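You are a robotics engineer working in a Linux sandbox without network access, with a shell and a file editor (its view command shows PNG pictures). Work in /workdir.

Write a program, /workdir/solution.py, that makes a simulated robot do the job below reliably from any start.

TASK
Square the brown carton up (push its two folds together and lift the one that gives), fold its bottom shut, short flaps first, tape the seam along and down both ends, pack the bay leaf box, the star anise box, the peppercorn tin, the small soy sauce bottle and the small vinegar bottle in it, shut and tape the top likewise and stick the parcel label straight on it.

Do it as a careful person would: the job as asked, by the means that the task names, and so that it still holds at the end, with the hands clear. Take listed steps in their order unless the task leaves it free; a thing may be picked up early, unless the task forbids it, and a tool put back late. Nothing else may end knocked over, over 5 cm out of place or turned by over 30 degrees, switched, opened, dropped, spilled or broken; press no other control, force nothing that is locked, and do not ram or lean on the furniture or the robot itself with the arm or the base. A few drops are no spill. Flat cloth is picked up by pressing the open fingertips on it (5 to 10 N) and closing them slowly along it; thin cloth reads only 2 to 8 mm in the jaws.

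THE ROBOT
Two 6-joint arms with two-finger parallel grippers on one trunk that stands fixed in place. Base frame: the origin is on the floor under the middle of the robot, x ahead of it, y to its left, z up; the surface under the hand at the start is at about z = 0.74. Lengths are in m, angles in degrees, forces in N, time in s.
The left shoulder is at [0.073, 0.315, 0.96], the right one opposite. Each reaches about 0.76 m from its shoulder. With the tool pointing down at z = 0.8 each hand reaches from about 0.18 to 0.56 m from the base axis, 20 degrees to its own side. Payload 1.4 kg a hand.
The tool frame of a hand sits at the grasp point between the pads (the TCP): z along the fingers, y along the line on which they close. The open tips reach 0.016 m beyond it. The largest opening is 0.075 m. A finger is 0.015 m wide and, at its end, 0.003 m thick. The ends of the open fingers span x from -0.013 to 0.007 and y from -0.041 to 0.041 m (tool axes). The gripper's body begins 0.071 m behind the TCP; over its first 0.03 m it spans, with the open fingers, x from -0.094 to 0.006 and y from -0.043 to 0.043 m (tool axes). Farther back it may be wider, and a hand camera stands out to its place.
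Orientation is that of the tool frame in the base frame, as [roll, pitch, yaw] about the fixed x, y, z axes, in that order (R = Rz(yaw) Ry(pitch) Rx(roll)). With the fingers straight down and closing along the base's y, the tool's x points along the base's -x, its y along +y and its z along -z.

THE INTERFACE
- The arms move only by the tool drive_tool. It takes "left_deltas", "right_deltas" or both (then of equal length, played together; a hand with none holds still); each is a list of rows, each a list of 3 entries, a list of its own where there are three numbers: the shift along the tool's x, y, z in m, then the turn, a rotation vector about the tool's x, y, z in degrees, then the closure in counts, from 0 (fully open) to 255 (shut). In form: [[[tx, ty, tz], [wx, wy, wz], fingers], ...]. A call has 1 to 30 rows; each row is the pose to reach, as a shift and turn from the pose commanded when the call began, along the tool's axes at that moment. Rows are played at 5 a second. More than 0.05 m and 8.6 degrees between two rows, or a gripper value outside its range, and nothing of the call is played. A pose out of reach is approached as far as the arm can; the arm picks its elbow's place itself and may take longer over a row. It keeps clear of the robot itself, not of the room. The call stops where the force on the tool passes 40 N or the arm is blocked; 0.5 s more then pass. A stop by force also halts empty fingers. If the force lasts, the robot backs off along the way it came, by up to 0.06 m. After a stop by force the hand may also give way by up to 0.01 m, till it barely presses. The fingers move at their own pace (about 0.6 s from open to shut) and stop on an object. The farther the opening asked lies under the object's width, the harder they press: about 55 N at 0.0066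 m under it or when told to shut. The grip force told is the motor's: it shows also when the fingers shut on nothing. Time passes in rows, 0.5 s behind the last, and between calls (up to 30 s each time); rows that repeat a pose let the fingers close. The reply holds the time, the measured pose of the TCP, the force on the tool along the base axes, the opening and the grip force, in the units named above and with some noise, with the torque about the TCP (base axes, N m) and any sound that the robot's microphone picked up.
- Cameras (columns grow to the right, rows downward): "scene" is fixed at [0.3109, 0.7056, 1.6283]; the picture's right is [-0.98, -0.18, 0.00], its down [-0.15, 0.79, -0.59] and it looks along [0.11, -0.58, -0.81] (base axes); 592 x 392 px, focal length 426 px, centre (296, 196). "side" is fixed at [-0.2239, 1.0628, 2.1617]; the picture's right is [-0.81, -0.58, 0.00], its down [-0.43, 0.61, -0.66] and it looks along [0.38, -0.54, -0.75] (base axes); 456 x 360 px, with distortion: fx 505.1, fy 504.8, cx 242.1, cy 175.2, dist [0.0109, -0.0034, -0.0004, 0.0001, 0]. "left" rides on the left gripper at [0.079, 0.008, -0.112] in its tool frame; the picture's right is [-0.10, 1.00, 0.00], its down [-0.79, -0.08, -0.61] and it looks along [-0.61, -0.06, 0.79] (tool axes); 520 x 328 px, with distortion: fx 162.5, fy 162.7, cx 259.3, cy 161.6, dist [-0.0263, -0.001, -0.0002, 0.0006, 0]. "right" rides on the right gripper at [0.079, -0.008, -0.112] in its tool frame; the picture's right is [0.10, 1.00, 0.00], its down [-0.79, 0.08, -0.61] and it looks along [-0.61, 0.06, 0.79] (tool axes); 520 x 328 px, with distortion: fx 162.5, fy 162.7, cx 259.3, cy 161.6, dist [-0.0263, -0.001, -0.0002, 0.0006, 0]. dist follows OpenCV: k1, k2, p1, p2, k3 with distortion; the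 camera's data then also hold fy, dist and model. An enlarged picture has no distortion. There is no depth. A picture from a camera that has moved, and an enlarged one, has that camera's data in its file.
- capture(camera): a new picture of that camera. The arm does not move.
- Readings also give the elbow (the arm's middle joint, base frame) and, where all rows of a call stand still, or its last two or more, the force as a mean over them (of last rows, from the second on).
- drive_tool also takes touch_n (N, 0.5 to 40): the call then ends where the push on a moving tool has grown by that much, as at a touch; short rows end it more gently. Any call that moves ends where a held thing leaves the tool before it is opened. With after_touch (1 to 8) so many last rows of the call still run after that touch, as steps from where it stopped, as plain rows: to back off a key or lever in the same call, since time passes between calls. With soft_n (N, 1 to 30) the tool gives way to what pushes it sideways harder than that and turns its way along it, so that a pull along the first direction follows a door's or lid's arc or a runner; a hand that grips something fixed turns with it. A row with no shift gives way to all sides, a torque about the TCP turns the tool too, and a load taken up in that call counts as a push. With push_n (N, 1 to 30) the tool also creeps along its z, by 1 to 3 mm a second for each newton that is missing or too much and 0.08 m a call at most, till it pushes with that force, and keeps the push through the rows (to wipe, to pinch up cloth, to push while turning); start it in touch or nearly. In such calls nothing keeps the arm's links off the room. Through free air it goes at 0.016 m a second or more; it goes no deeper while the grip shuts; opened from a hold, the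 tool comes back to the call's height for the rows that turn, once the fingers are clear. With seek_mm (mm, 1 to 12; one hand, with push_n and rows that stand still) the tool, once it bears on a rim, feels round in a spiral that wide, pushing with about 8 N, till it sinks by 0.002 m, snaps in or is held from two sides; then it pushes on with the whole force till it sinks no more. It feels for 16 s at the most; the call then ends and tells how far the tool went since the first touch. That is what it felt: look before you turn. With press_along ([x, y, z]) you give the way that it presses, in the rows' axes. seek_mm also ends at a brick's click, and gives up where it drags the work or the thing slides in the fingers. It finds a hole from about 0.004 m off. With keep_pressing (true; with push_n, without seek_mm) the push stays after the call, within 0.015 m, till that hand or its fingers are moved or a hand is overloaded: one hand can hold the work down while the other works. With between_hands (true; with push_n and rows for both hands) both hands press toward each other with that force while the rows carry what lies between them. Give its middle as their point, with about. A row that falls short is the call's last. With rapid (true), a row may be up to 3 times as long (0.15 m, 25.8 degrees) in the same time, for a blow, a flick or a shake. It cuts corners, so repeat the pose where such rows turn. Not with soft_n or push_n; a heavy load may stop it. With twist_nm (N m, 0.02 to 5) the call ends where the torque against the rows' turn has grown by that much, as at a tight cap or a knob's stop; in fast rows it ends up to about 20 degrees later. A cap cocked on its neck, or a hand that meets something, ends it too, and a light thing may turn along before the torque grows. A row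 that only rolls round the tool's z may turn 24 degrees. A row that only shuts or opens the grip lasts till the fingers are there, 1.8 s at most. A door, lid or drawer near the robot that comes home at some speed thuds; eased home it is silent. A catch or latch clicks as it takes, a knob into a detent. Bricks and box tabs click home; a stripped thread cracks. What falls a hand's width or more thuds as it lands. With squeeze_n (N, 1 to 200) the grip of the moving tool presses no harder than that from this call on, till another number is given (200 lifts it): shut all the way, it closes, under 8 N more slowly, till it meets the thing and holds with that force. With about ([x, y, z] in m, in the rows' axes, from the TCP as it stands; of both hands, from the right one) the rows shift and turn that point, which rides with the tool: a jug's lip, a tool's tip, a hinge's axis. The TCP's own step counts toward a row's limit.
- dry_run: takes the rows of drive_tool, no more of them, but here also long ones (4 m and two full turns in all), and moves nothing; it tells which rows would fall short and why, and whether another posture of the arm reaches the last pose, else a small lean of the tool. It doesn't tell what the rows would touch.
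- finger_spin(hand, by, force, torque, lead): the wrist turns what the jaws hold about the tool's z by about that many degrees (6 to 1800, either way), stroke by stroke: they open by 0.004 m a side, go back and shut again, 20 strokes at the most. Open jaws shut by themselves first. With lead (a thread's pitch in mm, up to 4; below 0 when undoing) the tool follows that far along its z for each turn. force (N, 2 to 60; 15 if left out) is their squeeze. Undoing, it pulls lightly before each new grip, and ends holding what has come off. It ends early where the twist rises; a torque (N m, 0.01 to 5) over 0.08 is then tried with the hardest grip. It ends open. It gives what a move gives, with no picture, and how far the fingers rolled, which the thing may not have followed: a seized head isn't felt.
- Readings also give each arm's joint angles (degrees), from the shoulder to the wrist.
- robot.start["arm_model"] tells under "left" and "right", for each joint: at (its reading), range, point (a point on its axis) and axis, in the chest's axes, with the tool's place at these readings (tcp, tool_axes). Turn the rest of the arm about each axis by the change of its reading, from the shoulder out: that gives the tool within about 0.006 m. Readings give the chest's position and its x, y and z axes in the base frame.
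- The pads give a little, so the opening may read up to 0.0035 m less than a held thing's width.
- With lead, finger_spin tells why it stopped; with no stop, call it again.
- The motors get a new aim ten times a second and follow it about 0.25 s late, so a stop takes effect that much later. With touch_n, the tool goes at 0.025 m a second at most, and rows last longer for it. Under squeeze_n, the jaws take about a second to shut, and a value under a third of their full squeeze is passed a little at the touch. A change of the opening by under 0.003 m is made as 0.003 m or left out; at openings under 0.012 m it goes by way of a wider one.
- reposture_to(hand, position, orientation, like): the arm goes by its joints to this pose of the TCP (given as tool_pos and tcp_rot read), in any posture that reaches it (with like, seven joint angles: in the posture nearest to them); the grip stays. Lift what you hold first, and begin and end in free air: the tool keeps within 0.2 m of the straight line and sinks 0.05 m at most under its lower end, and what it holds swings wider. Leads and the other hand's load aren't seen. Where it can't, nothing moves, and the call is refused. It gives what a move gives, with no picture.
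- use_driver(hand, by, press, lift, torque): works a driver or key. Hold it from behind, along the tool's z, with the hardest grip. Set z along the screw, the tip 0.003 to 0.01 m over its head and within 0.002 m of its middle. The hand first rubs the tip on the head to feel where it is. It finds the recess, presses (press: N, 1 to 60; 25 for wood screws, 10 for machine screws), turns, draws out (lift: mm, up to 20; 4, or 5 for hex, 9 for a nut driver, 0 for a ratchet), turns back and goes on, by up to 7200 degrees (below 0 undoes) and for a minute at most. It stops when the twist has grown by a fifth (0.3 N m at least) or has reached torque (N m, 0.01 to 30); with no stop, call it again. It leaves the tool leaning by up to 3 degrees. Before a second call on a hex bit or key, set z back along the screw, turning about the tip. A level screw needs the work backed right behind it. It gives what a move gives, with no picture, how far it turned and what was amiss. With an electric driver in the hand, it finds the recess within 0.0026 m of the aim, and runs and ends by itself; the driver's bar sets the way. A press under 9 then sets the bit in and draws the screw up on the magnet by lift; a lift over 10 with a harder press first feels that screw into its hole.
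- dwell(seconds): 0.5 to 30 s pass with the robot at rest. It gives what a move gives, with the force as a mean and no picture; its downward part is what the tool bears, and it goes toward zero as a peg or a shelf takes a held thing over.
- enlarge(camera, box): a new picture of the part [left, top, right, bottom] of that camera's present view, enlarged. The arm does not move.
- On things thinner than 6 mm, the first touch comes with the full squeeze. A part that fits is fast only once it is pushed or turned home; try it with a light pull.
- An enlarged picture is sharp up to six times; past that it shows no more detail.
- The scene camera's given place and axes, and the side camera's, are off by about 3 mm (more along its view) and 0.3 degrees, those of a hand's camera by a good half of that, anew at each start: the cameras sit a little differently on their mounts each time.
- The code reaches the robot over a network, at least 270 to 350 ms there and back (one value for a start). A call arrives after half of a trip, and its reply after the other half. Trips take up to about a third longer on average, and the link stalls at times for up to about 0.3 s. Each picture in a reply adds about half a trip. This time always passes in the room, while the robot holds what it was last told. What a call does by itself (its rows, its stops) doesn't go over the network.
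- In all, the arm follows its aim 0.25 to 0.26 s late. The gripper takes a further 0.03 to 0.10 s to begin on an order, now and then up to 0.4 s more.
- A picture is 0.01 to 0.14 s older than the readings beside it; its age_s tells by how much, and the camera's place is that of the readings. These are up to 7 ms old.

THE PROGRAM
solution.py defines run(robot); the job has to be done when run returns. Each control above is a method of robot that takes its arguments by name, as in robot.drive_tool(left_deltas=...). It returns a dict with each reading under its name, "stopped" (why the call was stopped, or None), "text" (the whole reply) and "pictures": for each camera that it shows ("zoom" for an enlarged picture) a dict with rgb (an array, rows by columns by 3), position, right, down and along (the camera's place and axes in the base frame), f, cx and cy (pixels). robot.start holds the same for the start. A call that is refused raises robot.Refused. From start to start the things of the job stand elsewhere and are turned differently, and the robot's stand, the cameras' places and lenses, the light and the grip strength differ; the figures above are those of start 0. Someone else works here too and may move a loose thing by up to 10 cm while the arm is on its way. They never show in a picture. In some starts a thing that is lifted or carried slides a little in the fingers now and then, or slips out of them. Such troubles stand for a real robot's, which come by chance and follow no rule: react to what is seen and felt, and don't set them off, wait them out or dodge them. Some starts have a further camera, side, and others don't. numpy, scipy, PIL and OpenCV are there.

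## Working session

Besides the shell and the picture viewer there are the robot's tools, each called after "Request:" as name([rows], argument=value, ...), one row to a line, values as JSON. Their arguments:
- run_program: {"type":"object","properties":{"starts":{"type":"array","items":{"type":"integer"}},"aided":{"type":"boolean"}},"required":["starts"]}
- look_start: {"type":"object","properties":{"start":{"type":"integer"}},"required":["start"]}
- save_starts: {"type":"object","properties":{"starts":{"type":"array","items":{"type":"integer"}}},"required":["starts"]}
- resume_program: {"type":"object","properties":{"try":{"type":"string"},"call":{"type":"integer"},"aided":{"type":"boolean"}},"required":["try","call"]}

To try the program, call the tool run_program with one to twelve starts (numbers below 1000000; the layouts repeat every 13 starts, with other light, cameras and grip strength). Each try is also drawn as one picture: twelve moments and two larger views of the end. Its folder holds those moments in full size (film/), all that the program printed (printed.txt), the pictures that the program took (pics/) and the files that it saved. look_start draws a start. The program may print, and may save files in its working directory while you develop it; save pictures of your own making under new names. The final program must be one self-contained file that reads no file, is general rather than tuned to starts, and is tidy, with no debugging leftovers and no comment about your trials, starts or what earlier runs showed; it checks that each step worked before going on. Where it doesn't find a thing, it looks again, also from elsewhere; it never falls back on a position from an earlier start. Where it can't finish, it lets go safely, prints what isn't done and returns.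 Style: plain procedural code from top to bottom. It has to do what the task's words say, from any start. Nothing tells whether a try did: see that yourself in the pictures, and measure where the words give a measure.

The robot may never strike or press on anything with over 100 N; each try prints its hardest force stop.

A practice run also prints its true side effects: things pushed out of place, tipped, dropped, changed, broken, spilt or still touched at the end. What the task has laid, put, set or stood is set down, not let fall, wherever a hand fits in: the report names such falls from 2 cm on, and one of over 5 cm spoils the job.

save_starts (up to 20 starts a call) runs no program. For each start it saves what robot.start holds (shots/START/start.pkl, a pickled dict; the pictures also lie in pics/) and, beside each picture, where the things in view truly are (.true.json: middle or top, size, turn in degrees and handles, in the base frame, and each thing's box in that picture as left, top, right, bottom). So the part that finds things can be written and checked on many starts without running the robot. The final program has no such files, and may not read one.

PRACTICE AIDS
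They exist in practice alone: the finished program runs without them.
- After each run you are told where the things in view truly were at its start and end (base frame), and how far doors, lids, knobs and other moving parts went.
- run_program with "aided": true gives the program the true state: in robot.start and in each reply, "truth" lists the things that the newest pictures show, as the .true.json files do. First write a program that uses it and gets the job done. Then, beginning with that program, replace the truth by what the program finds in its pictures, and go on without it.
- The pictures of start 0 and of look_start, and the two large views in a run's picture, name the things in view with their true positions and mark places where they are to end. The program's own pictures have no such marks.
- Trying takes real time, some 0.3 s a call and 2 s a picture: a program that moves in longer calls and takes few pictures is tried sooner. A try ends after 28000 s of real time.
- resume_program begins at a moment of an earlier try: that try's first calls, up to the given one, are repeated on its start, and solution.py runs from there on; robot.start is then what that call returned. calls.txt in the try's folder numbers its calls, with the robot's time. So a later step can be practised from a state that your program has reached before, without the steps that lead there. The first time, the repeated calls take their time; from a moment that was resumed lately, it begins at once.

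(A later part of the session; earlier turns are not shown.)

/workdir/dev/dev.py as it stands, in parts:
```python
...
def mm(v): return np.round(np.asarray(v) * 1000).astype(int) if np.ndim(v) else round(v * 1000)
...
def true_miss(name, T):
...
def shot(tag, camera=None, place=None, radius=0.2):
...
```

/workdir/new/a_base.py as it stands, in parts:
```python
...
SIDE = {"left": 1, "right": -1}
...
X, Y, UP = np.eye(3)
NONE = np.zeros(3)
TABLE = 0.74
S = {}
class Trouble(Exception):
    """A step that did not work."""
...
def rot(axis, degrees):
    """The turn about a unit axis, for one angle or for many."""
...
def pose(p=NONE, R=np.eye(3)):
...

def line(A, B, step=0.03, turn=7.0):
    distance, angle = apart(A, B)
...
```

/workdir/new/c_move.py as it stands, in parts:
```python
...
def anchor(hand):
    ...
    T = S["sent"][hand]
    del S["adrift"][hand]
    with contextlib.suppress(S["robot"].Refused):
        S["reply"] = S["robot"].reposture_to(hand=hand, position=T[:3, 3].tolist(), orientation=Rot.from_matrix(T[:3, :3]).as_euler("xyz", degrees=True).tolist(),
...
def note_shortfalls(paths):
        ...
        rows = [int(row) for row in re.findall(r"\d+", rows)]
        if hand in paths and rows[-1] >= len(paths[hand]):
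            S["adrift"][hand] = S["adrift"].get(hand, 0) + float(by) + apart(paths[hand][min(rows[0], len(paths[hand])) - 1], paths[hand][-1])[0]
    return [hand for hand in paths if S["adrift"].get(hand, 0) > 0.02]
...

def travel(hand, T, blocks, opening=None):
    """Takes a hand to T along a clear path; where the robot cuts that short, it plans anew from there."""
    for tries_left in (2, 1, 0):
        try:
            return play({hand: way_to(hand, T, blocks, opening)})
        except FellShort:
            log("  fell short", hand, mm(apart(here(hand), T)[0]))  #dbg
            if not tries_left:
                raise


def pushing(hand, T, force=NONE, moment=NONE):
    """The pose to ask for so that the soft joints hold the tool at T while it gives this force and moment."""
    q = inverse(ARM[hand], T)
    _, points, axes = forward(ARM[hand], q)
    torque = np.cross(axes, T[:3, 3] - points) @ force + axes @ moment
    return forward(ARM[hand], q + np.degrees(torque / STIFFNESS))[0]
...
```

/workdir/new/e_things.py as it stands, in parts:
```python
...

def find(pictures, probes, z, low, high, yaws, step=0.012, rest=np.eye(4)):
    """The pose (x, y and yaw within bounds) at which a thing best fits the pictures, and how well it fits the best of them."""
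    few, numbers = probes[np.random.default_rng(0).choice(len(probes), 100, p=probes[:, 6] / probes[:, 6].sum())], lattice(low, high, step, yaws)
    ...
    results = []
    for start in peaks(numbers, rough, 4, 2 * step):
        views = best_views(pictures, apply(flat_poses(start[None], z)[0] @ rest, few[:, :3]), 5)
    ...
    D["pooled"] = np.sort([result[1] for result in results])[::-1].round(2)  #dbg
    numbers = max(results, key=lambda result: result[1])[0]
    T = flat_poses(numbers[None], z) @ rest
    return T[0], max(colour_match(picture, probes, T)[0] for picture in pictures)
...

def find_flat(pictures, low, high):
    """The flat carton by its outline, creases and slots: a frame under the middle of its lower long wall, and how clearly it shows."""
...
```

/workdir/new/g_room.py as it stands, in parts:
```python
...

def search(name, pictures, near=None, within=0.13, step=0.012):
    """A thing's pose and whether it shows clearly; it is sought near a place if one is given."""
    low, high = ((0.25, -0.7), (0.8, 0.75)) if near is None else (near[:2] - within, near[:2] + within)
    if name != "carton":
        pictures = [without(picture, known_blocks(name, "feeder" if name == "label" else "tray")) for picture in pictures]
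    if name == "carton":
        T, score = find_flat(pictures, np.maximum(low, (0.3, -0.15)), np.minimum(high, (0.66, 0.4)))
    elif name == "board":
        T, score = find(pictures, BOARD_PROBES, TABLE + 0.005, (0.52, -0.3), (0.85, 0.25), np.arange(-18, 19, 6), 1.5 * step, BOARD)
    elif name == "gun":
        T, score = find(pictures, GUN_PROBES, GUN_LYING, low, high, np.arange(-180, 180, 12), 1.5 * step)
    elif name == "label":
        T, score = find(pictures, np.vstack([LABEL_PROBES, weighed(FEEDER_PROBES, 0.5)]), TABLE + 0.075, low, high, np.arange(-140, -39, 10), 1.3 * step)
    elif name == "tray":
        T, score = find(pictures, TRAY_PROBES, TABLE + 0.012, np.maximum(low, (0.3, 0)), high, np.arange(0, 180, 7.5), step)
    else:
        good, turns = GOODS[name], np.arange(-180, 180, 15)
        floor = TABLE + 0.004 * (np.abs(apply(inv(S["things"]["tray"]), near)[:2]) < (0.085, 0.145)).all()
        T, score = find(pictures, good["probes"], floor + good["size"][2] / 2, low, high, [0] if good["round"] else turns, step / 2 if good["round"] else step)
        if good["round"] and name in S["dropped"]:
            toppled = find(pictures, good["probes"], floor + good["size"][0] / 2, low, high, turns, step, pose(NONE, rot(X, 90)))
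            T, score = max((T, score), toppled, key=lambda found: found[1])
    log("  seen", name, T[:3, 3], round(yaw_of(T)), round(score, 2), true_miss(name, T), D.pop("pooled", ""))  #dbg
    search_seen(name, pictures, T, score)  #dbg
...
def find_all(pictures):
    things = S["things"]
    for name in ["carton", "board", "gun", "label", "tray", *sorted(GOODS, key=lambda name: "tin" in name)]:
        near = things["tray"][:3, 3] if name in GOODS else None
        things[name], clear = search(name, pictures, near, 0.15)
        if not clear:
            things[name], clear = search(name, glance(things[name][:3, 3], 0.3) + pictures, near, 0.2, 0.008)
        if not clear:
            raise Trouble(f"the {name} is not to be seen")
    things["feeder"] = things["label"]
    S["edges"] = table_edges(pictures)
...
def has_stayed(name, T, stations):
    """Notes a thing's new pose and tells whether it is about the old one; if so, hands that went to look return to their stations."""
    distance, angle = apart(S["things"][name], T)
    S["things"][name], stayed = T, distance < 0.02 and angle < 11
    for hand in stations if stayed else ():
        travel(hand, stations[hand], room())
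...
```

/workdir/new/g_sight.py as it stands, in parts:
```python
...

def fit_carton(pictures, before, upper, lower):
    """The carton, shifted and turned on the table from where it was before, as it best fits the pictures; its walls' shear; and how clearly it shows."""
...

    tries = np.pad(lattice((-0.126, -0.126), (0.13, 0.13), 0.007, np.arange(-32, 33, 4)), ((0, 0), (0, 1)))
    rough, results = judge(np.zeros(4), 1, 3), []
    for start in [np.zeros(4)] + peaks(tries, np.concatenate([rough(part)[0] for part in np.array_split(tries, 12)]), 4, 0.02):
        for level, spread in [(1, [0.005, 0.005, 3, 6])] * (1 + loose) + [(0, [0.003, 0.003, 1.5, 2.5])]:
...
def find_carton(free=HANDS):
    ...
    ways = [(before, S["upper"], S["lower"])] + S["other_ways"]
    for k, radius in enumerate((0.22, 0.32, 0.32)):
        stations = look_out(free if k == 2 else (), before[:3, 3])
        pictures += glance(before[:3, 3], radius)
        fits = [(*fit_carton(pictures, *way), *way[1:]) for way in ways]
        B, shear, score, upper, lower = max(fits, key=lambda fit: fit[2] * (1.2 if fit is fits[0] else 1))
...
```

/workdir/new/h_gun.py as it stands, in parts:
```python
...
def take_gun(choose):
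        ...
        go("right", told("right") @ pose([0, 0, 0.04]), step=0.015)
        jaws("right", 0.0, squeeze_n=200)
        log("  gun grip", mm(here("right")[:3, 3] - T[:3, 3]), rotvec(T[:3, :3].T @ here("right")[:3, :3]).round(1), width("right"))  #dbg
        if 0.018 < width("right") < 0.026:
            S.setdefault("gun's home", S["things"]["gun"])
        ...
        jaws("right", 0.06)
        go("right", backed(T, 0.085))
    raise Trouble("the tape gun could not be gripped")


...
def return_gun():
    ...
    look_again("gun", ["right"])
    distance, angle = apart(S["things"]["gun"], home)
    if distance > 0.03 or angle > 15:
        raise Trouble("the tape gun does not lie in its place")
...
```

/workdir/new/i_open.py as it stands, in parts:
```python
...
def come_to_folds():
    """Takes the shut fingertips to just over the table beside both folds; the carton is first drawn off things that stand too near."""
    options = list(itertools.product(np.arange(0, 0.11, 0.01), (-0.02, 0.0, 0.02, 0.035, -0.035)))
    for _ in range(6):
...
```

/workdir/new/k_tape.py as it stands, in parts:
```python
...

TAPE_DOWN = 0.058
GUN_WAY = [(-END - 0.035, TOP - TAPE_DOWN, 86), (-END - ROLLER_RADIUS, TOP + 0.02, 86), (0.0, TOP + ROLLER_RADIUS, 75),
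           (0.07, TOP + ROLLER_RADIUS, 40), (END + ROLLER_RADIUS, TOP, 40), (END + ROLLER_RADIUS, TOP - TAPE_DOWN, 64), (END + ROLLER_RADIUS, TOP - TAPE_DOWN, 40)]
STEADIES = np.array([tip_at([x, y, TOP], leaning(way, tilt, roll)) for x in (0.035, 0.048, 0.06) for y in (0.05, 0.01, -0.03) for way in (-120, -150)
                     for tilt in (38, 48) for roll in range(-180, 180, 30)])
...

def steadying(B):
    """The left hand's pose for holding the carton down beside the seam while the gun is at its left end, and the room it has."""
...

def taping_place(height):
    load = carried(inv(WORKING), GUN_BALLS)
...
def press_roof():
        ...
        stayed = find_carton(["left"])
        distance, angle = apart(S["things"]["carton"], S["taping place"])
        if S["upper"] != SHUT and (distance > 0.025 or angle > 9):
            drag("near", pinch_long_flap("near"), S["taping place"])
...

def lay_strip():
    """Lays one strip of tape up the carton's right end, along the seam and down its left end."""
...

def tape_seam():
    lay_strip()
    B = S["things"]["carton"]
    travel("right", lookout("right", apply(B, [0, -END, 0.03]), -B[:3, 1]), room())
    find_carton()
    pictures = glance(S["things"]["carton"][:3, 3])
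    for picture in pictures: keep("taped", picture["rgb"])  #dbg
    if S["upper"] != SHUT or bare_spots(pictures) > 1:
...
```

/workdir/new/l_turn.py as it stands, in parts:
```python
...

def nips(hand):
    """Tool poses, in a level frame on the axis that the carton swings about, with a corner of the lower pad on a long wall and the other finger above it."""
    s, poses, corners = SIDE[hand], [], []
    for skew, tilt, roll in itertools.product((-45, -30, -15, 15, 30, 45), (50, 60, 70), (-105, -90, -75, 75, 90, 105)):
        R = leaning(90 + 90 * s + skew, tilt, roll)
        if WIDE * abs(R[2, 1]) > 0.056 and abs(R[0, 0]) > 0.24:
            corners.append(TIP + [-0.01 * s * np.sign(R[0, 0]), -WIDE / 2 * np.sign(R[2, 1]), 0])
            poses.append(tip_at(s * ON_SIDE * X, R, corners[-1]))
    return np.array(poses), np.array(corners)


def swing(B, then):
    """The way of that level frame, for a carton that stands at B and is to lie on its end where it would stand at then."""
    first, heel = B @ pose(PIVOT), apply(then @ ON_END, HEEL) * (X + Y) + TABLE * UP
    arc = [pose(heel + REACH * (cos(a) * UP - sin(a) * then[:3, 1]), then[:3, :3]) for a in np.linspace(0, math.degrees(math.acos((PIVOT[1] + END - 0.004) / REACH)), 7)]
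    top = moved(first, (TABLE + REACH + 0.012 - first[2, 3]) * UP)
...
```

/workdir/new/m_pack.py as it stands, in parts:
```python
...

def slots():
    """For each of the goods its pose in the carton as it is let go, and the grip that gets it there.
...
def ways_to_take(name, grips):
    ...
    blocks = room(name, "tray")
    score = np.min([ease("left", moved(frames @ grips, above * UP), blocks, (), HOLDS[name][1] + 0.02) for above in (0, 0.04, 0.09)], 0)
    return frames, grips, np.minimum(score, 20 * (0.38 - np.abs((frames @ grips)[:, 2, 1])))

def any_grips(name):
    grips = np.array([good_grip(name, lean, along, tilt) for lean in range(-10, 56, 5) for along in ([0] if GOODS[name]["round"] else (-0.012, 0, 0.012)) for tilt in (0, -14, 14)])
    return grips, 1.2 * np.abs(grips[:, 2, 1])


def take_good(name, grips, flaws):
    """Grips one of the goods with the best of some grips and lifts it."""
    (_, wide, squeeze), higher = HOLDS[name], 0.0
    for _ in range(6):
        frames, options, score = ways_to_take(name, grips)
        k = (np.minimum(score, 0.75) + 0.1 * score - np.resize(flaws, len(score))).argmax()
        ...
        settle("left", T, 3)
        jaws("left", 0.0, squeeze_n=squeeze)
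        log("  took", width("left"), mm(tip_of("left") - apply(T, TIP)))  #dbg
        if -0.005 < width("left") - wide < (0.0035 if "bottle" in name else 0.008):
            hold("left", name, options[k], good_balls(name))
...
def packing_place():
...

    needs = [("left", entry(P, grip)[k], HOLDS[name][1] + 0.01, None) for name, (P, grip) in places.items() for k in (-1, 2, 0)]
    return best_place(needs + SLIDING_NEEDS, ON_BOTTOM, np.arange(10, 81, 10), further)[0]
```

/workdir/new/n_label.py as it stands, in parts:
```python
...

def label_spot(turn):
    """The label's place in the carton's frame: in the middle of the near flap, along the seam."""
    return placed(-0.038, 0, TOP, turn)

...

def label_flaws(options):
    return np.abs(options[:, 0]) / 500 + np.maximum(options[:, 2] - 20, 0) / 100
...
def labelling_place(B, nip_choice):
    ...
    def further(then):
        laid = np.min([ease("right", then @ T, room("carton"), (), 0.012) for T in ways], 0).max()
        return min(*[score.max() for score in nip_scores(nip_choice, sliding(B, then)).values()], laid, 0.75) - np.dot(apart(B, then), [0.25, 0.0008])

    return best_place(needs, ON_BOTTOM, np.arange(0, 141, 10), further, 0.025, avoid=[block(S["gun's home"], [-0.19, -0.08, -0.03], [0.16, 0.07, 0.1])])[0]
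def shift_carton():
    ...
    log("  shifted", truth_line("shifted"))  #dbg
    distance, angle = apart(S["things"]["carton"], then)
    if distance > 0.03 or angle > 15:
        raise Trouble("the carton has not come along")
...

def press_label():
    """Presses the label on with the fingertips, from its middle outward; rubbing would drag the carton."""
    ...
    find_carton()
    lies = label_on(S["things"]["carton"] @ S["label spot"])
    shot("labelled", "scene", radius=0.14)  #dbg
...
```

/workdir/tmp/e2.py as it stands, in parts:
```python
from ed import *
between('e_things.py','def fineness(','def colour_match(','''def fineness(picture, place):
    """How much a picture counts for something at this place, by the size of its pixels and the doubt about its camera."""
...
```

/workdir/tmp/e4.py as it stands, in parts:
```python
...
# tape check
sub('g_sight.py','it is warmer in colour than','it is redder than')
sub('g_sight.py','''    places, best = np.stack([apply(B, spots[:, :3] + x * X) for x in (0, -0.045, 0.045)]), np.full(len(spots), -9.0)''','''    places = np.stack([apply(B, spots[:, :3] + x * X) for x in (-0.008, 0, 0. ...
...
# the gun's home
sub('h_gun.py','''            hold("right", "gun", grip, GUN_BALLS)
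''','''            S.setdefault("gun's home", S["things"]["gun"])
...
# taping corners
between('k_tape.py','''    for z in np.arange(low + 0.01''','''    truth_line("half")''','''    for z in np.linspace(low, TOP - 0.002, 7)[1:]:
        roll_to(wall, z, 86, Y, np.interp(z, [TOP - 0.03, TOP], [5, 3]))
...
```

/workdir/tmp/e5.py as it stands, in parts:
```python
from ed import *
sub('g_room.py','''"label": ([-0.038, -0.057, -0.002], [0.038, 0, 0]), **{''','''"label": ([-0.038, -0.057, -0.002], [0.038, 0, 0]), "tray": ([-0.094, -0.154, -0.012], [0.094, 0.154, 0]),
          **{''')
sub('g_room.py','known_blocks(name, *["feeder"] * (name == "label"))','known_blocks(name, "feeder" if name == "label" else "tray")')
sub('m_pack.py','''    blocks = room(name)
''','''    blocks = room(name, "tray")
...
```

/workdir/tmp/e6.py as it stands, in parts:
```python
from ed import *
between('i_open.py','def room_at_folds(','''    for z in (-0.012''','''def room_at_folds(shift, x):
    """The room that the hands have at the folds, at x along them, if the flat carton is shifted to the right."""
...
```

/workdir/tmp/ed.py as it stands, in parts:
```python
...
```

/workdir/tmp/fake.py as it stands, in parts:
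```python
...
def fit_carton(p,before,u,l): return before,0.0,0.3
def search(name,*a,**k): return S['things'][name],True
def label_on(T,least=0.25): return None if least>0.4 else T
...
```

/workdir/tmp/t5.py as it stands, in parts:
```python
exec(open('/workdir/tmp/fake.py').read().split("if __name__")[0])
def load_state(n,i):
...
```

```bash
cd /workdir && cp -r new new_bak103 && cd tmp && cat > e1.py <<'E'
exec(open('ed.py').read())
# 1 drift
sub('c_move.py','''    del S["adrift"][hand]\n''','''    S["adrift"].pop(hand, None)\n''')
sub('c_move.py','''        if hand in paths and rows[-1] >= len(paths[hand]):
            S["adrift"][hand] = S["adrift"].get(hand, 0) + float(by) + apart(''','''        S["adrift"].setdefault(hand, 0)
        if hand in paths and rows[-1] >= len(paths[hand]):
            S["adrift"][hand] += float(by) + apart(''')
between('c_move.py','def travel(','def pushing(','''def travel(hand, T, blocks, opening=None):
    """Takes a hand to T along a clear path; where the robot cuts that short, it plans anew from there."""
    for tries_left in (2, 1, 0):
        try:
            play({hand: way_to(hand, T, blocks, opening)})
            break
        except FellShort:
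            log("  fell short", hand, mm(apart(here(hand), T)[0]))  #dbg
            if not tries_left:
                raise
    if hand in S["adrift"] or not close(here(hand), T, 0.012, 2.2):
        anchor(hand)
        log("  anchored", hand, np.round(apart(here(hand), T), 3))  #dbg


''')
sub('a_base.py','''def line(A, B''','''def close(A, B, distance, angle):
    return np.less(apart(A, B), (distance, angle)).all()


def line(A, B''')
sub('h_gun.py','''        jaws("right", 0.0, squeeze_n=200)
        log("  gun grip", mm(here("right")[:3, 3] - T[:3, 3]), rotvec(T[:3, :3].T @ here("right")[:3, :3]).round(1), width("right"))  #dbg
        if 0.018 < width("right") < 0.026:''','''        jaws("right", 0.0, squeeze_n=200)
        log("  gun grip", mm(here("right")[:3, 3] - T[:3, 3]), rotvec(T[:3, :3].T @ here("right")[:3, :3]).round(1), width("right"))  #dbg
        if 0.018 < width("right") < 0.026 and close(here("right"), T, 0.009, 2.5):''')
sub('h_gun.py','''        go("right", backed(T, 0.085))
''','''        go("right", backed(T, 0.085))
        anchor("right")
''')
sub('h_gun.py','''    distance, angle = apart(S["things"]["gun"], home)
    if distance > 0.03 or angle > 15:''','''    if not close(S["things"]["gun"], home, 0.03, 15):''')
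sub('g_room.py','''    distance, angle = apart(S["things"][name], T)
    S["things"][name], stayed = T, distance < 0.02 and angle < 11
''','''    S["things"][name], stayed = T, close(S["things"][name], T, 0.02, 11)
''')
sub('k_tape.py','''        distance, angle = apart(S["things"]["carton"], S["taping place"])
        if S["upper"] != SHUT and (distance > 0.025 or angle > 9):''','''        if S["upper"] != SHUT and not close(S["things"]["carton"], S["taping place"], 0.025, 9):''')
sub('n_label.py','''    distance, angle = apart(S["things"]["carton"], then)
    if distance > 0.03 or angle > 15:''','''    if not close(S["things"]["carton"], then, 0.03, 15):''')
# 6a, 6b
sub('i_open.py','(-0.02, 0.0, 0.02, 0.035, -0.035)','(-0.012, 0.0, -0.02, 0.012, 0.02)')
between('l_turn.py','def nips(hand):','def swing(','''def nips(hand):
    """Tool poses, in a level frame on the axis that the carton swings about, with a corner of the lower pad on a long wall and the other finger above it."""
    s, poses, corners, own = SIDE[hand], [], [], hand_balls(WIDE)
    swept = [block(pose(NONE, rot(X, angle)) @ pose(-PIVOT), [-ON_SIDE, -END, -ON_FLAPS], [ON_SIDE, END, TOP]) for angle in range(0, 91, 15)]
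    for skew, tilt, roll in itertools.product((-45, -30, -15, 15, 30, 45), (50, 60, 70), (-105, -90, -75, 75, 90, 105)):
        R = leaning(90 + 90 * s + skew, tilt, roll)
        corner = TIP + [-0.01 * s * np.sign(R[0, 0]), -WIDE / 2 * np.sign(R[2, 1]), 0]
        T = tip_at(s * ON_SIDE * X, R, corner)
        if WIDE * abs(R[2, 1]) > 0.056 and abs(R[0, 0]) > 0.24 and (gaps(apply(T, own[:, :3]), swept) - own[:, 3])[own[:, 2] < -0.03].min() > 0.011:
            poses.append(T)
            corners.append(corner)
    return np.array(poses), np.array(corners)


''')
# 2 taping
sub('k_tape.py','(END + ROLLER_RADIUS, TOP, 40), ','(END + ROLLER_RADIUS, TOP, 40), (END + ROLLER_RADIUS + 0.02, TOP, 40),\n           ')
between('k_tape.py','def steadying(B):','def taping_place(','''def press_room(B, poses, blocks, balls):
    """The room that the left hand has for pressing on the shut carton at B with each of some poses."""
    return np.min([ease("left", moved(B @ poses, above * UP), blocks + carton_blocks(B, SHUT, SHUT), balls) for above in (0, 0.04)], 0)


def press_down(T, force):
    """Brings the left fingertips from above to the top of the carton at the pose T and presses there."""
    travel("left", moved(T, 0.04 * UP), room(), 0.0)
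    for above, push in ((0.015, 0), (0, 0.4 * force), (0, force)):
        servo({"left": effort(moved(T, above * UP), -push * UP, free=UP * (above == 0))})


def steadying(B):
    """The left hand's pose for holding the carton down beside the seam while the gun is at its left end, and the room it has."""
    score = press_room(B, STEADIES, room("carton", "gun"), np.vstack([gun_outline(B, *stop) for stop in GUN_WAY[3:]]))
    k = (np.minimum(score, 0.65) + 0.2 * score + STEADIES[:, :2, 3] @ [-8, 2]).argmax()
    return STEADIES[k], score[k]


''')
between('k_tape.py','def lay_strip():','def tape_seam(','''def roll_on_top(y, slope):
    """Rolls the gun along the carton's top to y; returns the roller's height."""
    z = roll_to(y, LEVEL, slope, -UP, 5)[1]
    if z < LEVEL - 0.016:
        raise Trouble("the tape gun has slipped off the carton's top")
    return z


def tape_up():
    """Rolls the tape up the carton's right end and sets the roller on its top; the carton's place is put right by where the wall is felt."""
    travel("right", S["things"]["carton"] @ rolling(*GUN_WAY[0]) @ WORKING, room())
    for y in (-RIM - 0.02, -RIM - 0.008):
        roll_to(y, LOW, 86, NONE, 0)
    for force in (2, 5, 5):
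        wall = roll_to(-RIM, LOW, 86, Y, force)[0]
    climb = [roll_to(wall, z, 86, Y, np.interp(z, [TOP - 0.03, TOP], [5, 3]))[0] for z in np.linspace(LOW, TOP - 0.002, 7)[1:]]
    S["things"]["carton"] = S["things"]["carton"] @ pose((max(climb[:-1]) + RIM - 0.005) * Y)
    for start in (0.016 - END, 0.03 - END):
        for back, above, force in ((0.024, 0.016, 0), (0.012, 0.014, 0), (0, 0.01, 0), (0, 0, 2.5), (0, 0, 5)):
            z = roll_to(start - back, LEVEL + above, 86, -UP * (force > 0), force)[1]
        if z > LEVEL - 0.012:
            return start
    raise Trouble("the tape gun does not get onto the carton's top")


def tape_along(start):
    """Rolls the tape along the seam, while the left hand moves from the flaps to beside the seam; returns the roller's height."""
    B = S["things"]["carton"]
    for y in np.linspace(start, 0.0, 7)[1:]:
        roll_on_top(y, np.interp(y, [-0.1, -0.03], [86, 75]))
    go("left", here("left"), backed(here("left"), 0.1), step=0.015)
    travel("left", rest_pose("left"), room(), 0.0)
    for y in np.linspace(0.0, 0.07, 5)[1:]:
        top = roll_on_top(y, np.interp(y, [0, 0.07], [75, 40]))
    press_down(B @ steadying(B)[0], 16)
    for y in np.arange(0.085, END, 0.008):
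        roll_to(y, top, 40, -UP, 3.5)
    return top


def tape_down(top):
    """Rolls the tape down the carton's left end, cuts it and takes both hands away."""
    for y, z in ((END + 0.004, top + 0.003), (RIM + 0.02, top), (RIM + 0.02, top - 0.024), (RIM + 0.008, top - 0.024)):
        reached = roll_to(y, z, 40, NONE, 0)
    if reached[1] > top - 0.012:
        raise Trouble("the tape gun does not get over the carton's edge")
    wall = roll_to(RIM, z, 40, -Y, 2.5)[0]
    for z in np.linspace(z, top - LEVEL + LOW, 6):
        wall = max(roll_to(wall, z, 40, -Y, 5.5)[0], RIM - 0.025)
    for slope in (48, 56, 64):
        roll_to(wall, z, slope, -Y, 4.5)
    roll_to(wall + 0.02, z, 50, NONE, 0)
    go("left", here("left"), backed(here("left"), 0.08), step=0.015)
    rest("left")
    go("right", S["things"]["carton"] @ rolling(wall + 0.03, TOP + 0.07, 50) @ WORKING, step=0.015)


''')
sub('k_tape.py','''def tape_seam():
    lay_strip()
''','''def tape_seam():
    """Lays one strip of tape up the carton's right end, along the seam and down its left end, and looks at it."""
    take_gun(working_grip)
    press_roof()
    tape_down(tape_along(tape_up()))
    lay_gun(S["held"]["right"]["place"])
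''')
between('k_tape.py','TAPE_DOWN = ','STEADIES =','''LOW, LEVEL, RIM = TOP - 0.058, TOP + ROLLER_RADIUS, END + ROLLER_RADIUS
GUN_WAY = [(-END - 0.035, LOW, 86), (-RIM, TOP + 0.02, 86), (0.0, LEVEL, 75), (0.07, LEVEL, 40), (RIM, TOP, 40), (RIM + 0.02, TOP, 40), (RIM, LOW, 64), (RIM, LOW, 40)]
''')
# wider window for the squared carton
sub('g_sight.py','def fit_carton(pictures, before, upper, lower):','def fit_carton(pictures, within, before, upper, lower):')
sub('g_sight.py','lattice((-0.126, -0.126), (0.13, 0.13), 0.007, np.arange(-32, 33, 4))','lattice((-within, -within), (within, within), 0.007, np.arange(-32, 33, 4))')
sub('g_sight.py','np.array_split(tries, 12)','np.array_split(tries, len(tries) // 2000)')
sub('g_sight.py','for k, radius in enumerate((0.22, 0.32, 0.32)):','for k, (radius, within) in enumerate(((0.22, 0.13), (0.32, 0.13), (0.36, 0.22))):')
sub('g_sight.py','fit_carton(pictures, *way)','fit_carton(pictures, within, *way)')
sub('g_sight.py','        pictures += glance(before[:3, 3], radius)','        pictures = pictures * (k < 2) + glance(before[:3, 3], radius)')
# 4, 5 finders
sub('e_things.py','''def find(pictures, probes, z, low, high, yaws, step=0.012, rest=np.eye(4)):
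    """The pose (x, y and yaw within bounds) at which a thing best fits the pictures, and how well it fits the best of them."""''','''def beside(numbers, old):
    """Which of some poses are at an old place, if there is one."""
    return np.linalg.norm(numbers[..., :2] - (9 if old is None else old[:2, 3]), axis=-1) < 0.025


def find(pictures, probes, z, low, high, yaws, step=0.012, rest=np.eye(4), old=None):
    """The pose (x, y and yaw within bounds) at which a thing best fits the pictures, and how well it fits the best of them; its old place is favoured."""''')
sub('e_things.py','for start in peaks(numbers, rough, 4, 2 * step):','for start in peaks(numbers, rough, 4, 2 * step) + peaks(numbers, rough + 9 * beside(numbers, old), old is not None, 0):')
sub('e_things.py','numbers = max(results, key=lambda result: result[1])[0]\n    T = flat','numbers = max(results, key=lambda result: result[1] + 0.2 * beside(result[0], old))[0]\n    T = flat')
between('e_things.py','def find_flat(',None,'''def flat_fits(pictures, low, high, height):
    """The best few poses of the flat carton, by its outline, creases and slots, if its top is at some height; each with its score."""
    lines = from_above(pictures, TABLE + height, dark_lines)[0]
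    dark, busy = np.clip(lines / 0.03, -1, 1), np.minimum(cv2.blur(np.abs(lines), (5, 5)) / 0.02, 1)
    lengthwise = np.vstack([np.linspace([x, 0.1, 0], [x, -0.25, 0], 14) for x in (-0.126, -0.0505, 0.0505, 0.126)])
    crosswise = np.vstack([np.linspace([-0.12, y, 0], [0.12, y, 0], 12) for y in (0.11, -0.038, -0.042, -0.26)])
    plain = np.array([[x, y, 0] for x in (-0.09, -0.02, 0.02, 0.09) for y in (0.08, 0.035, -0.01, -0.07, -0.12, -0.17, -0.22)])

    def score(tries):
        T = flat_poses(tries, 0)
        return sum(weight * sample(image, ((T[:, None, :2, 3] + P @ T[:, :2, :3].transpose(0, 2, 1) - CORNER) / CELL)[..., ::-1]).mean(1)
                   for weight, image, P in ((0.55, dark, lengthwise), (0.55, dark, crosswise), (-0.4, busy, plain)))

    tries = lattice(low, high, 0.004, np.arange(-24, 25, 2))
    starts = peaks(tries, np.concatenate([score(part) for part in np.array_split(tries, 30)]), 3, 0.03)
    return [best_of(score, start, [0.003, 0.003, 1.5]) for start in starts]


def find_flat(pictures, low, high, old):
    """A frame under the middle of the flat carton's lower long wall, and how clearly that shows."""
    fits = [(numbers, score + 0.05 * beside(numbers, old)) for height in (0.008, 0.012, 0.016, 0.02) for numbers, score in flat_fits(pictures, low, high, height)]
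    best, score = max(fits, key=lambda fit: fit[1])
    rival = max([other for numbers, other in fits if np.linalg.norm((numbers - best) * [1, 1, 0.003]) > 0.025] + [0])
    D["pooled"] = np.round([score, rival], 2)  #dbg
    return flat_poses(best[None], TABLE)[0], score + 2 * (score - rival)
''')
between('g_room.py','def search(','    log("  seen"','''def search(name, pictures, near=None, within=0.13, step=0.012):
    """A thing's pose and whether it shows clearly; it is sought near a place if one is given."""
    low, high = ((0.25, -0.7), (0.8, 0.75)) if near is None else (near[:2] - within, near[:2] + within)
    pictures, old = [without(picture, known_blocks(name, "feeder" if name == "label" else "tray")) for picture in pictures], S["things"].get(name)
    if name == "carton":
        T, score = find_flat(pictures, np.maximum(low, (0.3, -0.15)), np.minimum(high, (0.66, 0.4)), old)
    elif name == "board":
        T, score = find(pictures, BOARD_PROBES, TABLE + 0.005, (0.52, -0.3), (0.85, 0.25), np.arange(-18, 19, 6), 1.5 * step, BOARD)
    elif name == "gun":
        T, score = find(pictures, GUN_PROBES, GUN_LYING, low, high, np.arange(-180, 180, 12), 1.5 * step)
    elif name == "label":
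        T, score = find(pictures, np.vstack([LABEL_PROBES, weighed(FEEDER_PROBES, 0.5)]), TABLE + 0.075, low, high, np.arange(-140, -39, 10), 1.3 * step)
    elif name == "tray":
        T, score = find(pictures, TRAY_PROBES, TABLE + 0.012, np.maximum(low, (0.3, 0)), high, np.arange(0, 180, 7.5), step)
    else:
        good, turns = GOODS[name], np.arange(-180, 180, 15)
        floor = TABLE + 0.004 * (np.abs(apply(inv(S["things"]["tray"]), near)[:2]) < (0.085, 0.145)).all()
        T, score = find(pictures, good["probes"], floor + good["size"][2] / 2, low, high, [0] if good["round"] else turns, step / (1 + good["round"]), old=old)
        if good["round"] and name in S["dropped"]:
            toppled = find(pictures, good["probes"], floor + good["size"][0] / 2, low, high, turns, step, pose(NONE, rot(X, 90)))
            T, score = max((T, score), toppled, key=lambda found: found[1])
''')
sub('g_room.py','''        things[name], clear = search(name, pictures, near, 0.15)
        if not clear:
            things[name], clear = search(name, glance(things[name][:3, 3], 0.3) + pictures, near, 0.2, 0.008)
        if not clear:
            raise Trouble(f"the {name} is not to be seen")
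''','''        T, clear = search(name, pictures, near, 0.15)
        if not clear:
            T, clear = search(name, glance(T[:3, 3], 0.3) + pictures, near, 0.2, 0.008)
        if not clear:
            raise Trouble(f"the {name} is not to be seen")
        things[name] = T
''')
sub('g_room.py','''    things = S["things"]
    for name in ["carton"''','''    things = S["things"] = {}
    for name in ["carton"''')
# 4 packing
between('m_pack.py','HOLDS = ','def slots(','''HOLDS = {"bay leaf box": (0.022, 14), "star anise box": (0.029, 14), "peppercorn tin": (0.044, 20), "small soy sauce bottle": (0.078, 25), "small vinegar bottle": (0.078, 25)}


def good_grip(name, lean, along=0.0, tilt=0.0, lower=0.0):
    """The tool's pose in the frame of one of the goods, closing across it and leaning toward its -y."""
    return tip_at([0, along, HOLDS[name][0] - lower - GOODS[name]["size"][2] / 2], rot(Y, tilt) @ leaning(-90, lean), PAD)


def girth(name, grip):
    """How wide one of the goods is where a grip takes it; a bottle's cap is narrower than its body."""
    return 0.025 if apply(grip, PAD)[2] > 0.025 else GOODS[name]["size"][0]


''')
sub('m_pack.py','(), HOLDS[name][1] + 0.02) for above','(), girth(name, grips[0]) + 0.02) for above')
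between('m_pack.py','def any_grips(','def take_good(','''def any_grips(name):
    """Grips for moving one of the goods, and their flaws; a bottle is taken by its body where there is room."""
    for lower in [0.04, 0] if "bottle" in name else [0]:
        grips = np.array([good_grip(name, lean, along, tilt, lower) for lean in range(-10, 56, 5) for along in ([0] if GOODS[name]["round"] else (-0.012, 0, 0.012)) for tilt in (0, -14, 14)])
        if ways_to_take(name, grips)[2].max() > 0.4:
            break
    return grips, 1.2 * np.abs(grips[:, 2, 1])


''')
sub('m_pack.py','(_, wide, squeeze), higher = HOLDS[name], 0.0','wide, higher = girth(name, grips[0]), 0.0')
sub('m_pack.py','squeeze_n=squeeze)','squeeze_n=HOLDS[name][1])')
sub('m_pack.py','(0.0035 if "bottle" in name else 0.008)','(0.0035 if wide < 0.03 else 0.008)')
sub('m_pack.py','HOLDS[name][1] + 0.01, None)','girth(name, grip) + 0.01, None)')
E
python3 e1.py && cd .. && grep -n "HOLDS\|TAPE_DOWN\|record_gun\|lay_strip\|fit_carton" new/*.py tmp/fake.py tmp/t8.py tmp/t11.py | cut -c1-170; cat tmp/fake.py
```

```text
new/g_sight.py:56:def fit_carton(pictures, within, before, upper, lower):
new/g_sight.py:95:        fits = [(*fit_carton(pictures, within, *way), *way[1:]) for way in ways]
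new/m_pack.py:4:HOLDS = {"bay leaf box": (0.022, 14), "star anise box": (0.029, 14), "peppercorn tin": (0.044, 20), "small soy sauce bottle": (0.078, 25), "small vinegar 
new/m_pack.py:9:    return tip_at([0, along, HOLDS[name][0] - lower - GOODS[name]["size"][2] / 2], rot(Y, tilt) @ leaning(-90, lean), PAD)
new/m_pack.py:85:        jaws("left", 0.0, squeeze_n=HOLDS[name][1])
tmp/fake.py:13:record_gun=record=shot=keep=after_call=carton_seen=after_look=lambda *a,**k:None
tmp/fake.py:18:def fit_carton(p,before,u,l): return before,0.0,0.3
tmp/fake.py:48:                w={'take_gun':0.0217,'take_label':0}.get(f.f_code.co_name,0.0028) if f.f_code.co_name!='take_good' else HOLDS[f.f_locals['name']][1]
"""Kinematic run of the whole program: fake.py [-v] layouts..."""
import sys,traceback
exec(open('/workdir/tmp/nl.py').read())
exec(open('/workdir/new/z_run.py').read())
EDGES=pickle.load(open('/workdir/tmp/edges.pkl','rb'))
FROM,UPTO=next((map(int,a.split(':')) for a in sys.argv if ':' in a),(0,99)); os.makedirs('/workdir/tmp/fk',exist_ok=True); sys.stdout.reconfigure(line_buffering=True)
V='-v' in sys.argv; LOG=[]; D={'recent':{}}
def failed(*a): return True
def log(*a):
    s=" ".join(" ".join(str(x) for x in a).split()).replace("[ ","[")
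    if V or s.startswith(('folds','place','parking','stand-up','nip room','end grip','take','staging','label grip','dab','travel','carry','over','end place')): LOG.append(s)
truth_line=said=true_roller=true_miss=lambda *a,**k:''
record_gun=record=shot=keep=after_call=carton_seen=after_look=lambda *a,**k:None
pushing=lambda hand,T,*a:T
glance=lambda *a,**k:[]
bare_spots=lambda *a:0
solve_flaws=lambda *a:1
def fit_carton(p,before,u,l): return before,0.0,0.3
def search(name,*a,**k): return S['things'][name],True
def label_on(T,least=0.25): return None if least>0.4 else T
def goods_inside(*a): return True
def break_fold(ground,height,force):
    together({"left":[beside_fold("left",0.116,0.002)],"right":[beside_fold("right",-0.255,0.011)]},0.008); return "open",here('left'),here('right')
_roll=roll_to
def roll_to(y,z,slope,way,force):
    rim=END+ROLLER_RADIUS
    if way[2]<0 and y>rim: y,z=rim,z-0.01
    if way[1]>0 and z>TOP+0.012: y+=0.015
    return _roll(y,z,slope,way,force)
class Fake:
    Refused=KeyError
    def __init__(s,n):
        s.start=dict(pickle.load(open(f'/workdir/shots/{n}/start.pkl','rb')),pictures=0); s.r=dict(s.start,stopped=None,text='',time_s=0); s.calls=0; s.worst={}
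        s.T={h:pose(s.r[h+'_tool_pos'],Rot.from_euler('xyz',s.r[h+'_tcp_rot'],degrees=True).as_matrix()) for h in HANDS}
    def dwell(s,seconds): s.r['time_s']+=seconds+0.35; s.calls+=1; return dict(s.r)
    def drive_tool(s,**k):
        st=[f.name for f in traceback.extract_stack()]; who=[x for x in st if x not in ('drive_tool','play','go','together','servo','settle','jaws','<lambda>','keep_heights','nip')]; who='/'.join(who[-2:] if who[-1] in('travel','pinch','let_flaps_go') else who[-1:])
        P={}
        for h in HANDS:
            rows=k.get(h+'_deltas')
            if not rows: continue
            P[h]=np.array([s.T[h]@pose(r[0],Rot.from_rotvec(r[1],degrees=True).as_matrix()) for r in rows]); s.T[h]=P[h][-1]; n=len(rows)
            s.r[h+'_tool_pos']=s.T[h][:3,3]; s.r[h+'_tcp_rot']=Rot.from_matrix(s.T[h][:3,:3]).as_euler('xyz',degrees=True)
            w=WIDE*(1-rows[-1][2]/255)
            if 'squeeze_n' in k and w==0:
                f=sys._getframe()
                while f.f_code.co_name not in('take_gun','take_good','pinch','stand_up','take_label'): f=f.f_back
                w={'take_gun':0.0217,'take_label':0}.get(f.f_code.co_name,0.0028) if f.f_code.co_name!='take_good' else HOLDS[f.f_locals['name']][1]
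            elif w==0 and 'travel' not in st[-3:] or w==0 and S['load'][h] is not None: w=s.r[h+'_grip_width']
            s.r[h+'_grip_width']=w
        if 'edges' in S:
            but=['carton']*('travel' not in st)+['gun']*('take_gun' in st or 'lay_gun' in st)+['label']*('take_label' in st)
            f=sys._getframe()
            while f:
                if f.f_code.co_name in('take_good','put_good'): but.append(f.f_locals['name'])
                f=f.f_back
            if 'put_good' in st and 'entry' not in st: but+=list(GOODS) if S['upper'] and np.linalg.norm(s.T['left'][:2,3]-S['things']['carton'][:2,3])<0.12 else []
            bl=room(*but)[1:]
            for h,T in P.items():
                w=s.r[h+'_grip_width']; o=OTHER[h]
                for i in range(0,len(T),2) if o in P else [None]:
                    TT=T if i is None else T[i:i+1]; balls=outline(o,s.T[o] if i is None else P[o][i])
                    e=ease(h,TT,bl,balls,w,None,0.02,0.0); j=e.argmin()
                    if e[j]<s.worst.get(who,(0.3,))[0]: s.worst[who]=(round(float(e[j]),2),h,f'{j if i is None else i}/{len(T)}',why(h,TT[j],bl,balls,w).replace('  ',' '))
        s.r['time_s']+=0.2*n+0.85; s.calls+=1; return dict(s.r)
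def fake_survey(n):
    TH=lay_things(n); TH['feeder']=TH['label']; S['things'].update(TH); S.update(edges=EDGES[n],upper=None,lower=None,survey=(0,0),whole={})
    t=LAY[n].get('goods tray'); g=[TH[k] for k in GOODS if k in TH]
    S['things']['tray']=placed(*t['centre'][:2],0.752,t['yaw']) if t else placed(*np.mean([x[:2,3] for x in g],0),0.752,yaw_of(g[0]))
    for h in HANDS: travel(h,rest_pose(h),[block(pose(),[0.2,-1,0.6],[1.2,1,0.85])])
if __name__=='__main__':
  for n in [int(a) for a in sys.argv[1:] if a.isdigit()]:
    S.clear(); R=Fake(n); begin(R); print('== layout',n,[k for k in GOODS if k not in LAY[n]] or '')
    for i,(what,step) in enumerate(STEPS):
        if i<FROM: continue
        if i==FROM>0: st,R=pickle.load(open(f'/workdir/tmp/fk/{n}_{i}.pkl','rb')); S.update(st,robot=R,adrift={})
        if i>UPTO: break
        pickle.dump(({k:v for k,v in S.items() if k!='robot'},R),open(f'/workdir/tmp/fk/{n}_{i}.pkl','wb'))
        LOG.clear(); R.worst={}; t0,c0,p0=R.r['time_s'],R.calls,time.process_time()
        try: fake_survey(n) if i==0 else step()
        except Exception as e: print('  CRASH',i,repr(e),traceback.format_exc().split('\n')[-8:-2]); break
        finally:
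            import re
            low=[l for l in LOG if V or l.startswith(('staging','travel')) or any(float(x)<0.45 for x in re.findall(r'(?:score |end place |room \[(?:np.float\d+\()?|\), np.float\d+\(|grip \w+ |stand-up.* |dab \w+ \d+ |label grip .*\] )(-?\d\.\d+)',l))]
            if low or R.worst or V: print(f' {i} t={R.r["time_s"]-t0:.0f} n={R.calls-c0} cpu={time.process_time()-p0:.0f}',' | '.join(low))
            for k,v in R.worst.items(): print('     !',k,*v)
```

```bash
cd /workdir/tmp && cat > e2.py <<'E'
exec(open('ed.py').read())
sub('k_tape.py','''    climb = [roll_to(wall, z, 86, Y, np.interp(z, [TOP - 0.03, TOP], [5, 3]))[0] for z in np.linspace(LOW, TOP - 0.002, 7)[1:]]
    S["things"]["carton"] = S["things"]["carton"] @ pose((max(climb[:-1]) + RIM - 0.005) * Y)
    for start in (0.016 - END, 0.03 - END):''','''    wall = max([roll_to(wall, z, 86, Y, np.interp(z, [TOP - 0.03, TOP], [5, 3]))[0] for z in np.linspace(LOW, TOP - 0.002, 7)[1:]][:-1])
    slid = max(0, wall + RIM - 0.009)
    S["things"]["carton"] = S["things"]["carton"] @ pose(slid * Y)
    for start in wall - slid + np.array([0.024, 0.038]):''')
sub('n_label.py','placed(-0.038, 0, TOP, turn)','placed(-0.034, 0, TOP, turn)')
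sub('n_label.py','''

def label_spot(turn):''','''PRESSES = np.array([tip_at(0.03 * Y, leaning(way, tilt, roll)) for way in range(0, 360, 45) for tilt in (22, 38) for roll in range(0, 360, 90)])


def label_spot(turn):''')
sub('n_label.py','''def label_flaws(options):''','''def holding(B, option):
    """The left hand's pose, in the carton's frame, for holding the label down while the right hand lets it go, and the room it has."""
    poses = label_spot(option[3]) @ PRESSES
    score = press_room(B, poses, room("carton"), np.vstack([outline("right", B @ T[0]) for T in laying_ways([option])]))
    return poses[score.argmax()], score.max()


def label_flaws(options):''')
sub('n_label.py','''        laid = np.min([ease("right", then @ T, room("carton"), (), 0.012) for T in ways], 0).max()
''','''        laid = np.min([ease("right", then @ T, room("carton"), (), 0.012) for T in ways], 0)
        laid = max(min(laid[k], holding(then, options[k])[1]) for k in np.argsort(-laid)[:3])
''')
between('n_label.py','def label_on(','def press_label(','''def label_on(T, least):
    """The label's pose if the half away from its free end lies flat near the pose T and shows that clearly, else None."""
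    found, score = find(glance(T[:3, 3], 0.12), HALF_LABEL_PROBES, T[2, 3], T[:2, 3] - 0.04, T[:2, 3] + 0.04, yaw_of(T) + np.arange(-24, 25, 6), 0.008)
    log("  label on", mm((inv(T) @ found)[:2, 3]), round(yaw_of(inv(T) @ found), 1), round(score, 2), true_miss("label", found))  #dbg
    return found if score > least else None


def label_option():
    """The best way to pinch the label and to lay it on the carton where that stands."""
    B, (options, score) = S["things"]["carton"], label_options()
    for T in laying_ways(options):
        score = np.minimum(score, ease("right", B @ T, room("carton"), (), 0.012))
    few = np.argsort(label_flaws(options) - np.minimum(score, 0.7))[:12]
    options, score = options[few], np.minimum(score[few], [holding(B, option)[1] for option in options[few]])
    k = (np.minimum(score, 0.7) - label_flaws(options)).argmax()
    log("  label grip", options[k], score[k].round(2))  #dbg
    return options[k]


def take_label():
    """Pinches the label's free end and peels it off the feeder; returns how it is pinched."""
    S["things"].setdefault("label", S["things"]["feeder"])
    for _ in range(5):
        option = label_option()
        grip = label_grip(*option[:3])
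        travel("right", backed(S["things"]["label"] @ grip, 0.055), room(), 0.03)
        stayed = look_again("label", ["right"])
        L = S["things"]["feeder"] = S["things"]["label"]
        if not stayed:
            continue
        go("right", backed(L @ grip, 0.035), step=0.012)
        settle("right", backed(L @ grip, 0.035), 3)
        go("right", told("right") @ pose([0, 0, 0.035]), step=0.01)
        settle("right", L @ grip, 3)
        jaws("right", 0.0, squeeze_n=40)
        go("right", *[moved(told("right"), up * UP - back * L[:3, 1]) for up, back in ((0.02, 0.008), (0.09, 0.02))], step=0.008)
        S["load"]["right"] = carried(inv(grip), LABEL_BALLS)
        travel("right", S["things"]["carton"] @ laying(option, 0.085), room("label"))
        if label_on(L, 0.45) is None:
            S["things"].pop("label")
            return option
        S["load"]["right"] = None
    raise Trouble("the label could not be taken")


def lay_label(option):
    """Lowers the label on its spot and shifts it there until it lies straight; the left hand holds it down while the right one lets go."""
    if not find_carton(()):
        travel("right", S["things"]["carton"] @ laying(option, 0.085), room())
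    B = aimed = S["things"]["carton"]
    spot = S["label spot"] = label_spot(option[3])
    for height in (0.085, 0.06, 0.04, 0.025, 0.012, 0.004, 0.0):
        servo({"right": effort(B @ laying(option, height))})
    S["load"]["right"], hold = None, holding(B, option)[0]
    travel("left", moved(B @ hold, 0.05 * UP), room(), 0.0)
    shot("laid", "left")  #dbg
    for _ in range(2):
        lies = label_on(B @ spot, 0.8)
        if lies is None or close(lies, B @ spot, 0.01, 3.5):
            break
        aimed = B @ spot @ inv(lies) @ aimed
        for height in (0.015, 0.015, 0.004, 0.0):
            servo({"right": effort(aimed @ laying(option, height))})
        with contextlib.suppress(Trouble):
            find_carton(())
        B = S["things"]["carton"]
    press_down(B @ hold, 9)
    jaws("right", 0.012)
    go("right", drawn_out(told("right"), 0.028, 0), drawn_out(told("right"), 0.04, 0.04), step=0.006)
    shot("let go", "left")  #dbg
    go("left", here("left"), moved(here("left"), 0.05 * UP), step=0.015)


''')
sub('n_label.py','''    lies = label_on(S["things"]["carton"] @ S["label spot"])''','''    lies = label_on(S["things"]["carton"] @ S["label spot"], 0.4)''')
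sub('/workdir/tmp/fake.py'[9:],'def fit_carton(p,before,u,l)','def fit_carton(p,w,before,u,l)')
sub('tmp/fake.py',"HOLDS[f.f_locals['name']][1]","f.f_locals['wide']")
sub('tmp/fake.py',"def label_on(T,least=0.25): return None if least>0.4 else T","def label_on(T,least): return None if least==0.45 else T")
sub('tmp/fake.py',"    def dwell(s,seconds)","    def reposture_to(s,**k): return dict(s.r)\n    def dwell(s,seconds)")
sub('tmp/fake.py',"s.r=dict(s.start,stopped","s.r=dict(s.start,stopped")
E
python3 e2.py && cd .. && (timeout 560 python3 tmp/fake.py 2 6 0 > tmp/f1.txt 2>&1 & timeout 560 python3 tmp/fake.py 5 8 3 > tmp/f2.txt 2>&1; wait; cat tmp/f1.txt tmp/f2.txt | cut -c1-260)
```

```text
== layout 2 
 2 t=180 n=33 cpu=2 
     ! feel_table -0.08 left 0/1 q=[ 7. 51. 95. 18. 78. 10.] room=65 block5:-2@[-47  8 -29] block7:21@[-80 31 -86] block8:52@[ -8 31 -86]
     ! break_fold 0.18 left 0/8 q=[ 7. 50. 95. 19. 78. 11.] room=65 block5:4@[-47  8 -29] block7:28@[-80 31 -86] block8:55@[ -8 31 -86]
 7 t=259 n=138 cpu=10 staging [378 450] | staging [378 325]
     ! take_good 0.07 left 0/2 q=[ -7. 67. 55. 23. 112. 28.] room=25 block5:1@[ 3 26 14] block6:21@[-57 34 -40] block10:67@link13
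== layout 6 
 7 t=250 n=138 cpu=11 staging [357 450] | staging [282 425]
     ! take_good 0.07 left 0/2 q=[ 1. 53. 83.  8. 108. 23.] room=53 block5:1@[ 3 26 14] block6:21@[-57 34 -40] block10:90@link13
== layout 0 
 7 t=281 n=154 cpu=13 staging [332 400] | staging [332 400] | staging [357 -100]
     ! take_good 0.08 left 0/2 q=[ -2. 64. 65. 12. 124. 35.] room=35 block5:2@[ 3 26 14] block9:72@link13 block2:154@[ 85  0 -119]
== layout 5 
 7 t=196 n=104 cpu=10 
     ! take_good 0.08 left 0/2 q=[ -0. 60. 67. 36. 127. 63.] room=37 block5:2@[ 3 26 14] block6:22@[-57 34 -40] block10:79@link13
== layout 8 
 4 t=163 n=71 cpu=14 place [0.478 -0.135] 45 score 0.44
 5 t=146 n=78 cpu=23 travel left room -0.08 4
     ! tape_down -0.23 left 6/7 q=[16. 63. 27. 87. 42. 92.] room=-3 block11:71@link13 ball2:107@link5 ball1:110@link5
     ! rest/travel 0.05 left 0/24 q=[17. 61. 31. 85. 43. 90.] room=1 block18:60@[-9 2 14] block17:61@[-9 2 14] block12:65@[-9 2 14]
 6 t=118 n=63 cpu=9 end place 0.41
 7 t=266 n=142 cpu=9 staging [301 375] | staging [276 400]
     ! take_good 0.07 left 3/4 q=[-12. 55. 75. 54. 130. 97.] room=21 block5:1@[ 3 -38 14] block7:22@[-57 -46 -40] block6:77@[-28 -41 -8]
 8 t=162 n=73 cpu=11 place [0.49 -0.11] 10 score 0.33 | place [0.453 -0.097] 40 score 0.39
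 10 t=49 n=28 cpu=4 place [0.365 0.19 ] 40 score 0.34 | nip room [np.float64(0.59), np.float64(0.42)]
== layout 3 
 4 t=163 n=72 cpu=12 place [0.453 -0.035] 50 score 0.44
 7 t=250 n=137 cpu=10 staging [288 400] | staging [313 400]
     ! take_good 0.08 left 0/2 q=[-22. 61. 68. 11. 94.  5.] room=38 block5:2@[ 3 26 14] block6:20@[-57 34 -40] block10:75@link13
 8 t=161 n=72 cpu=8 place [0.503 -0.097] 10 score 0.4 | place [0.465 -0.097] 40 score 0.32
```

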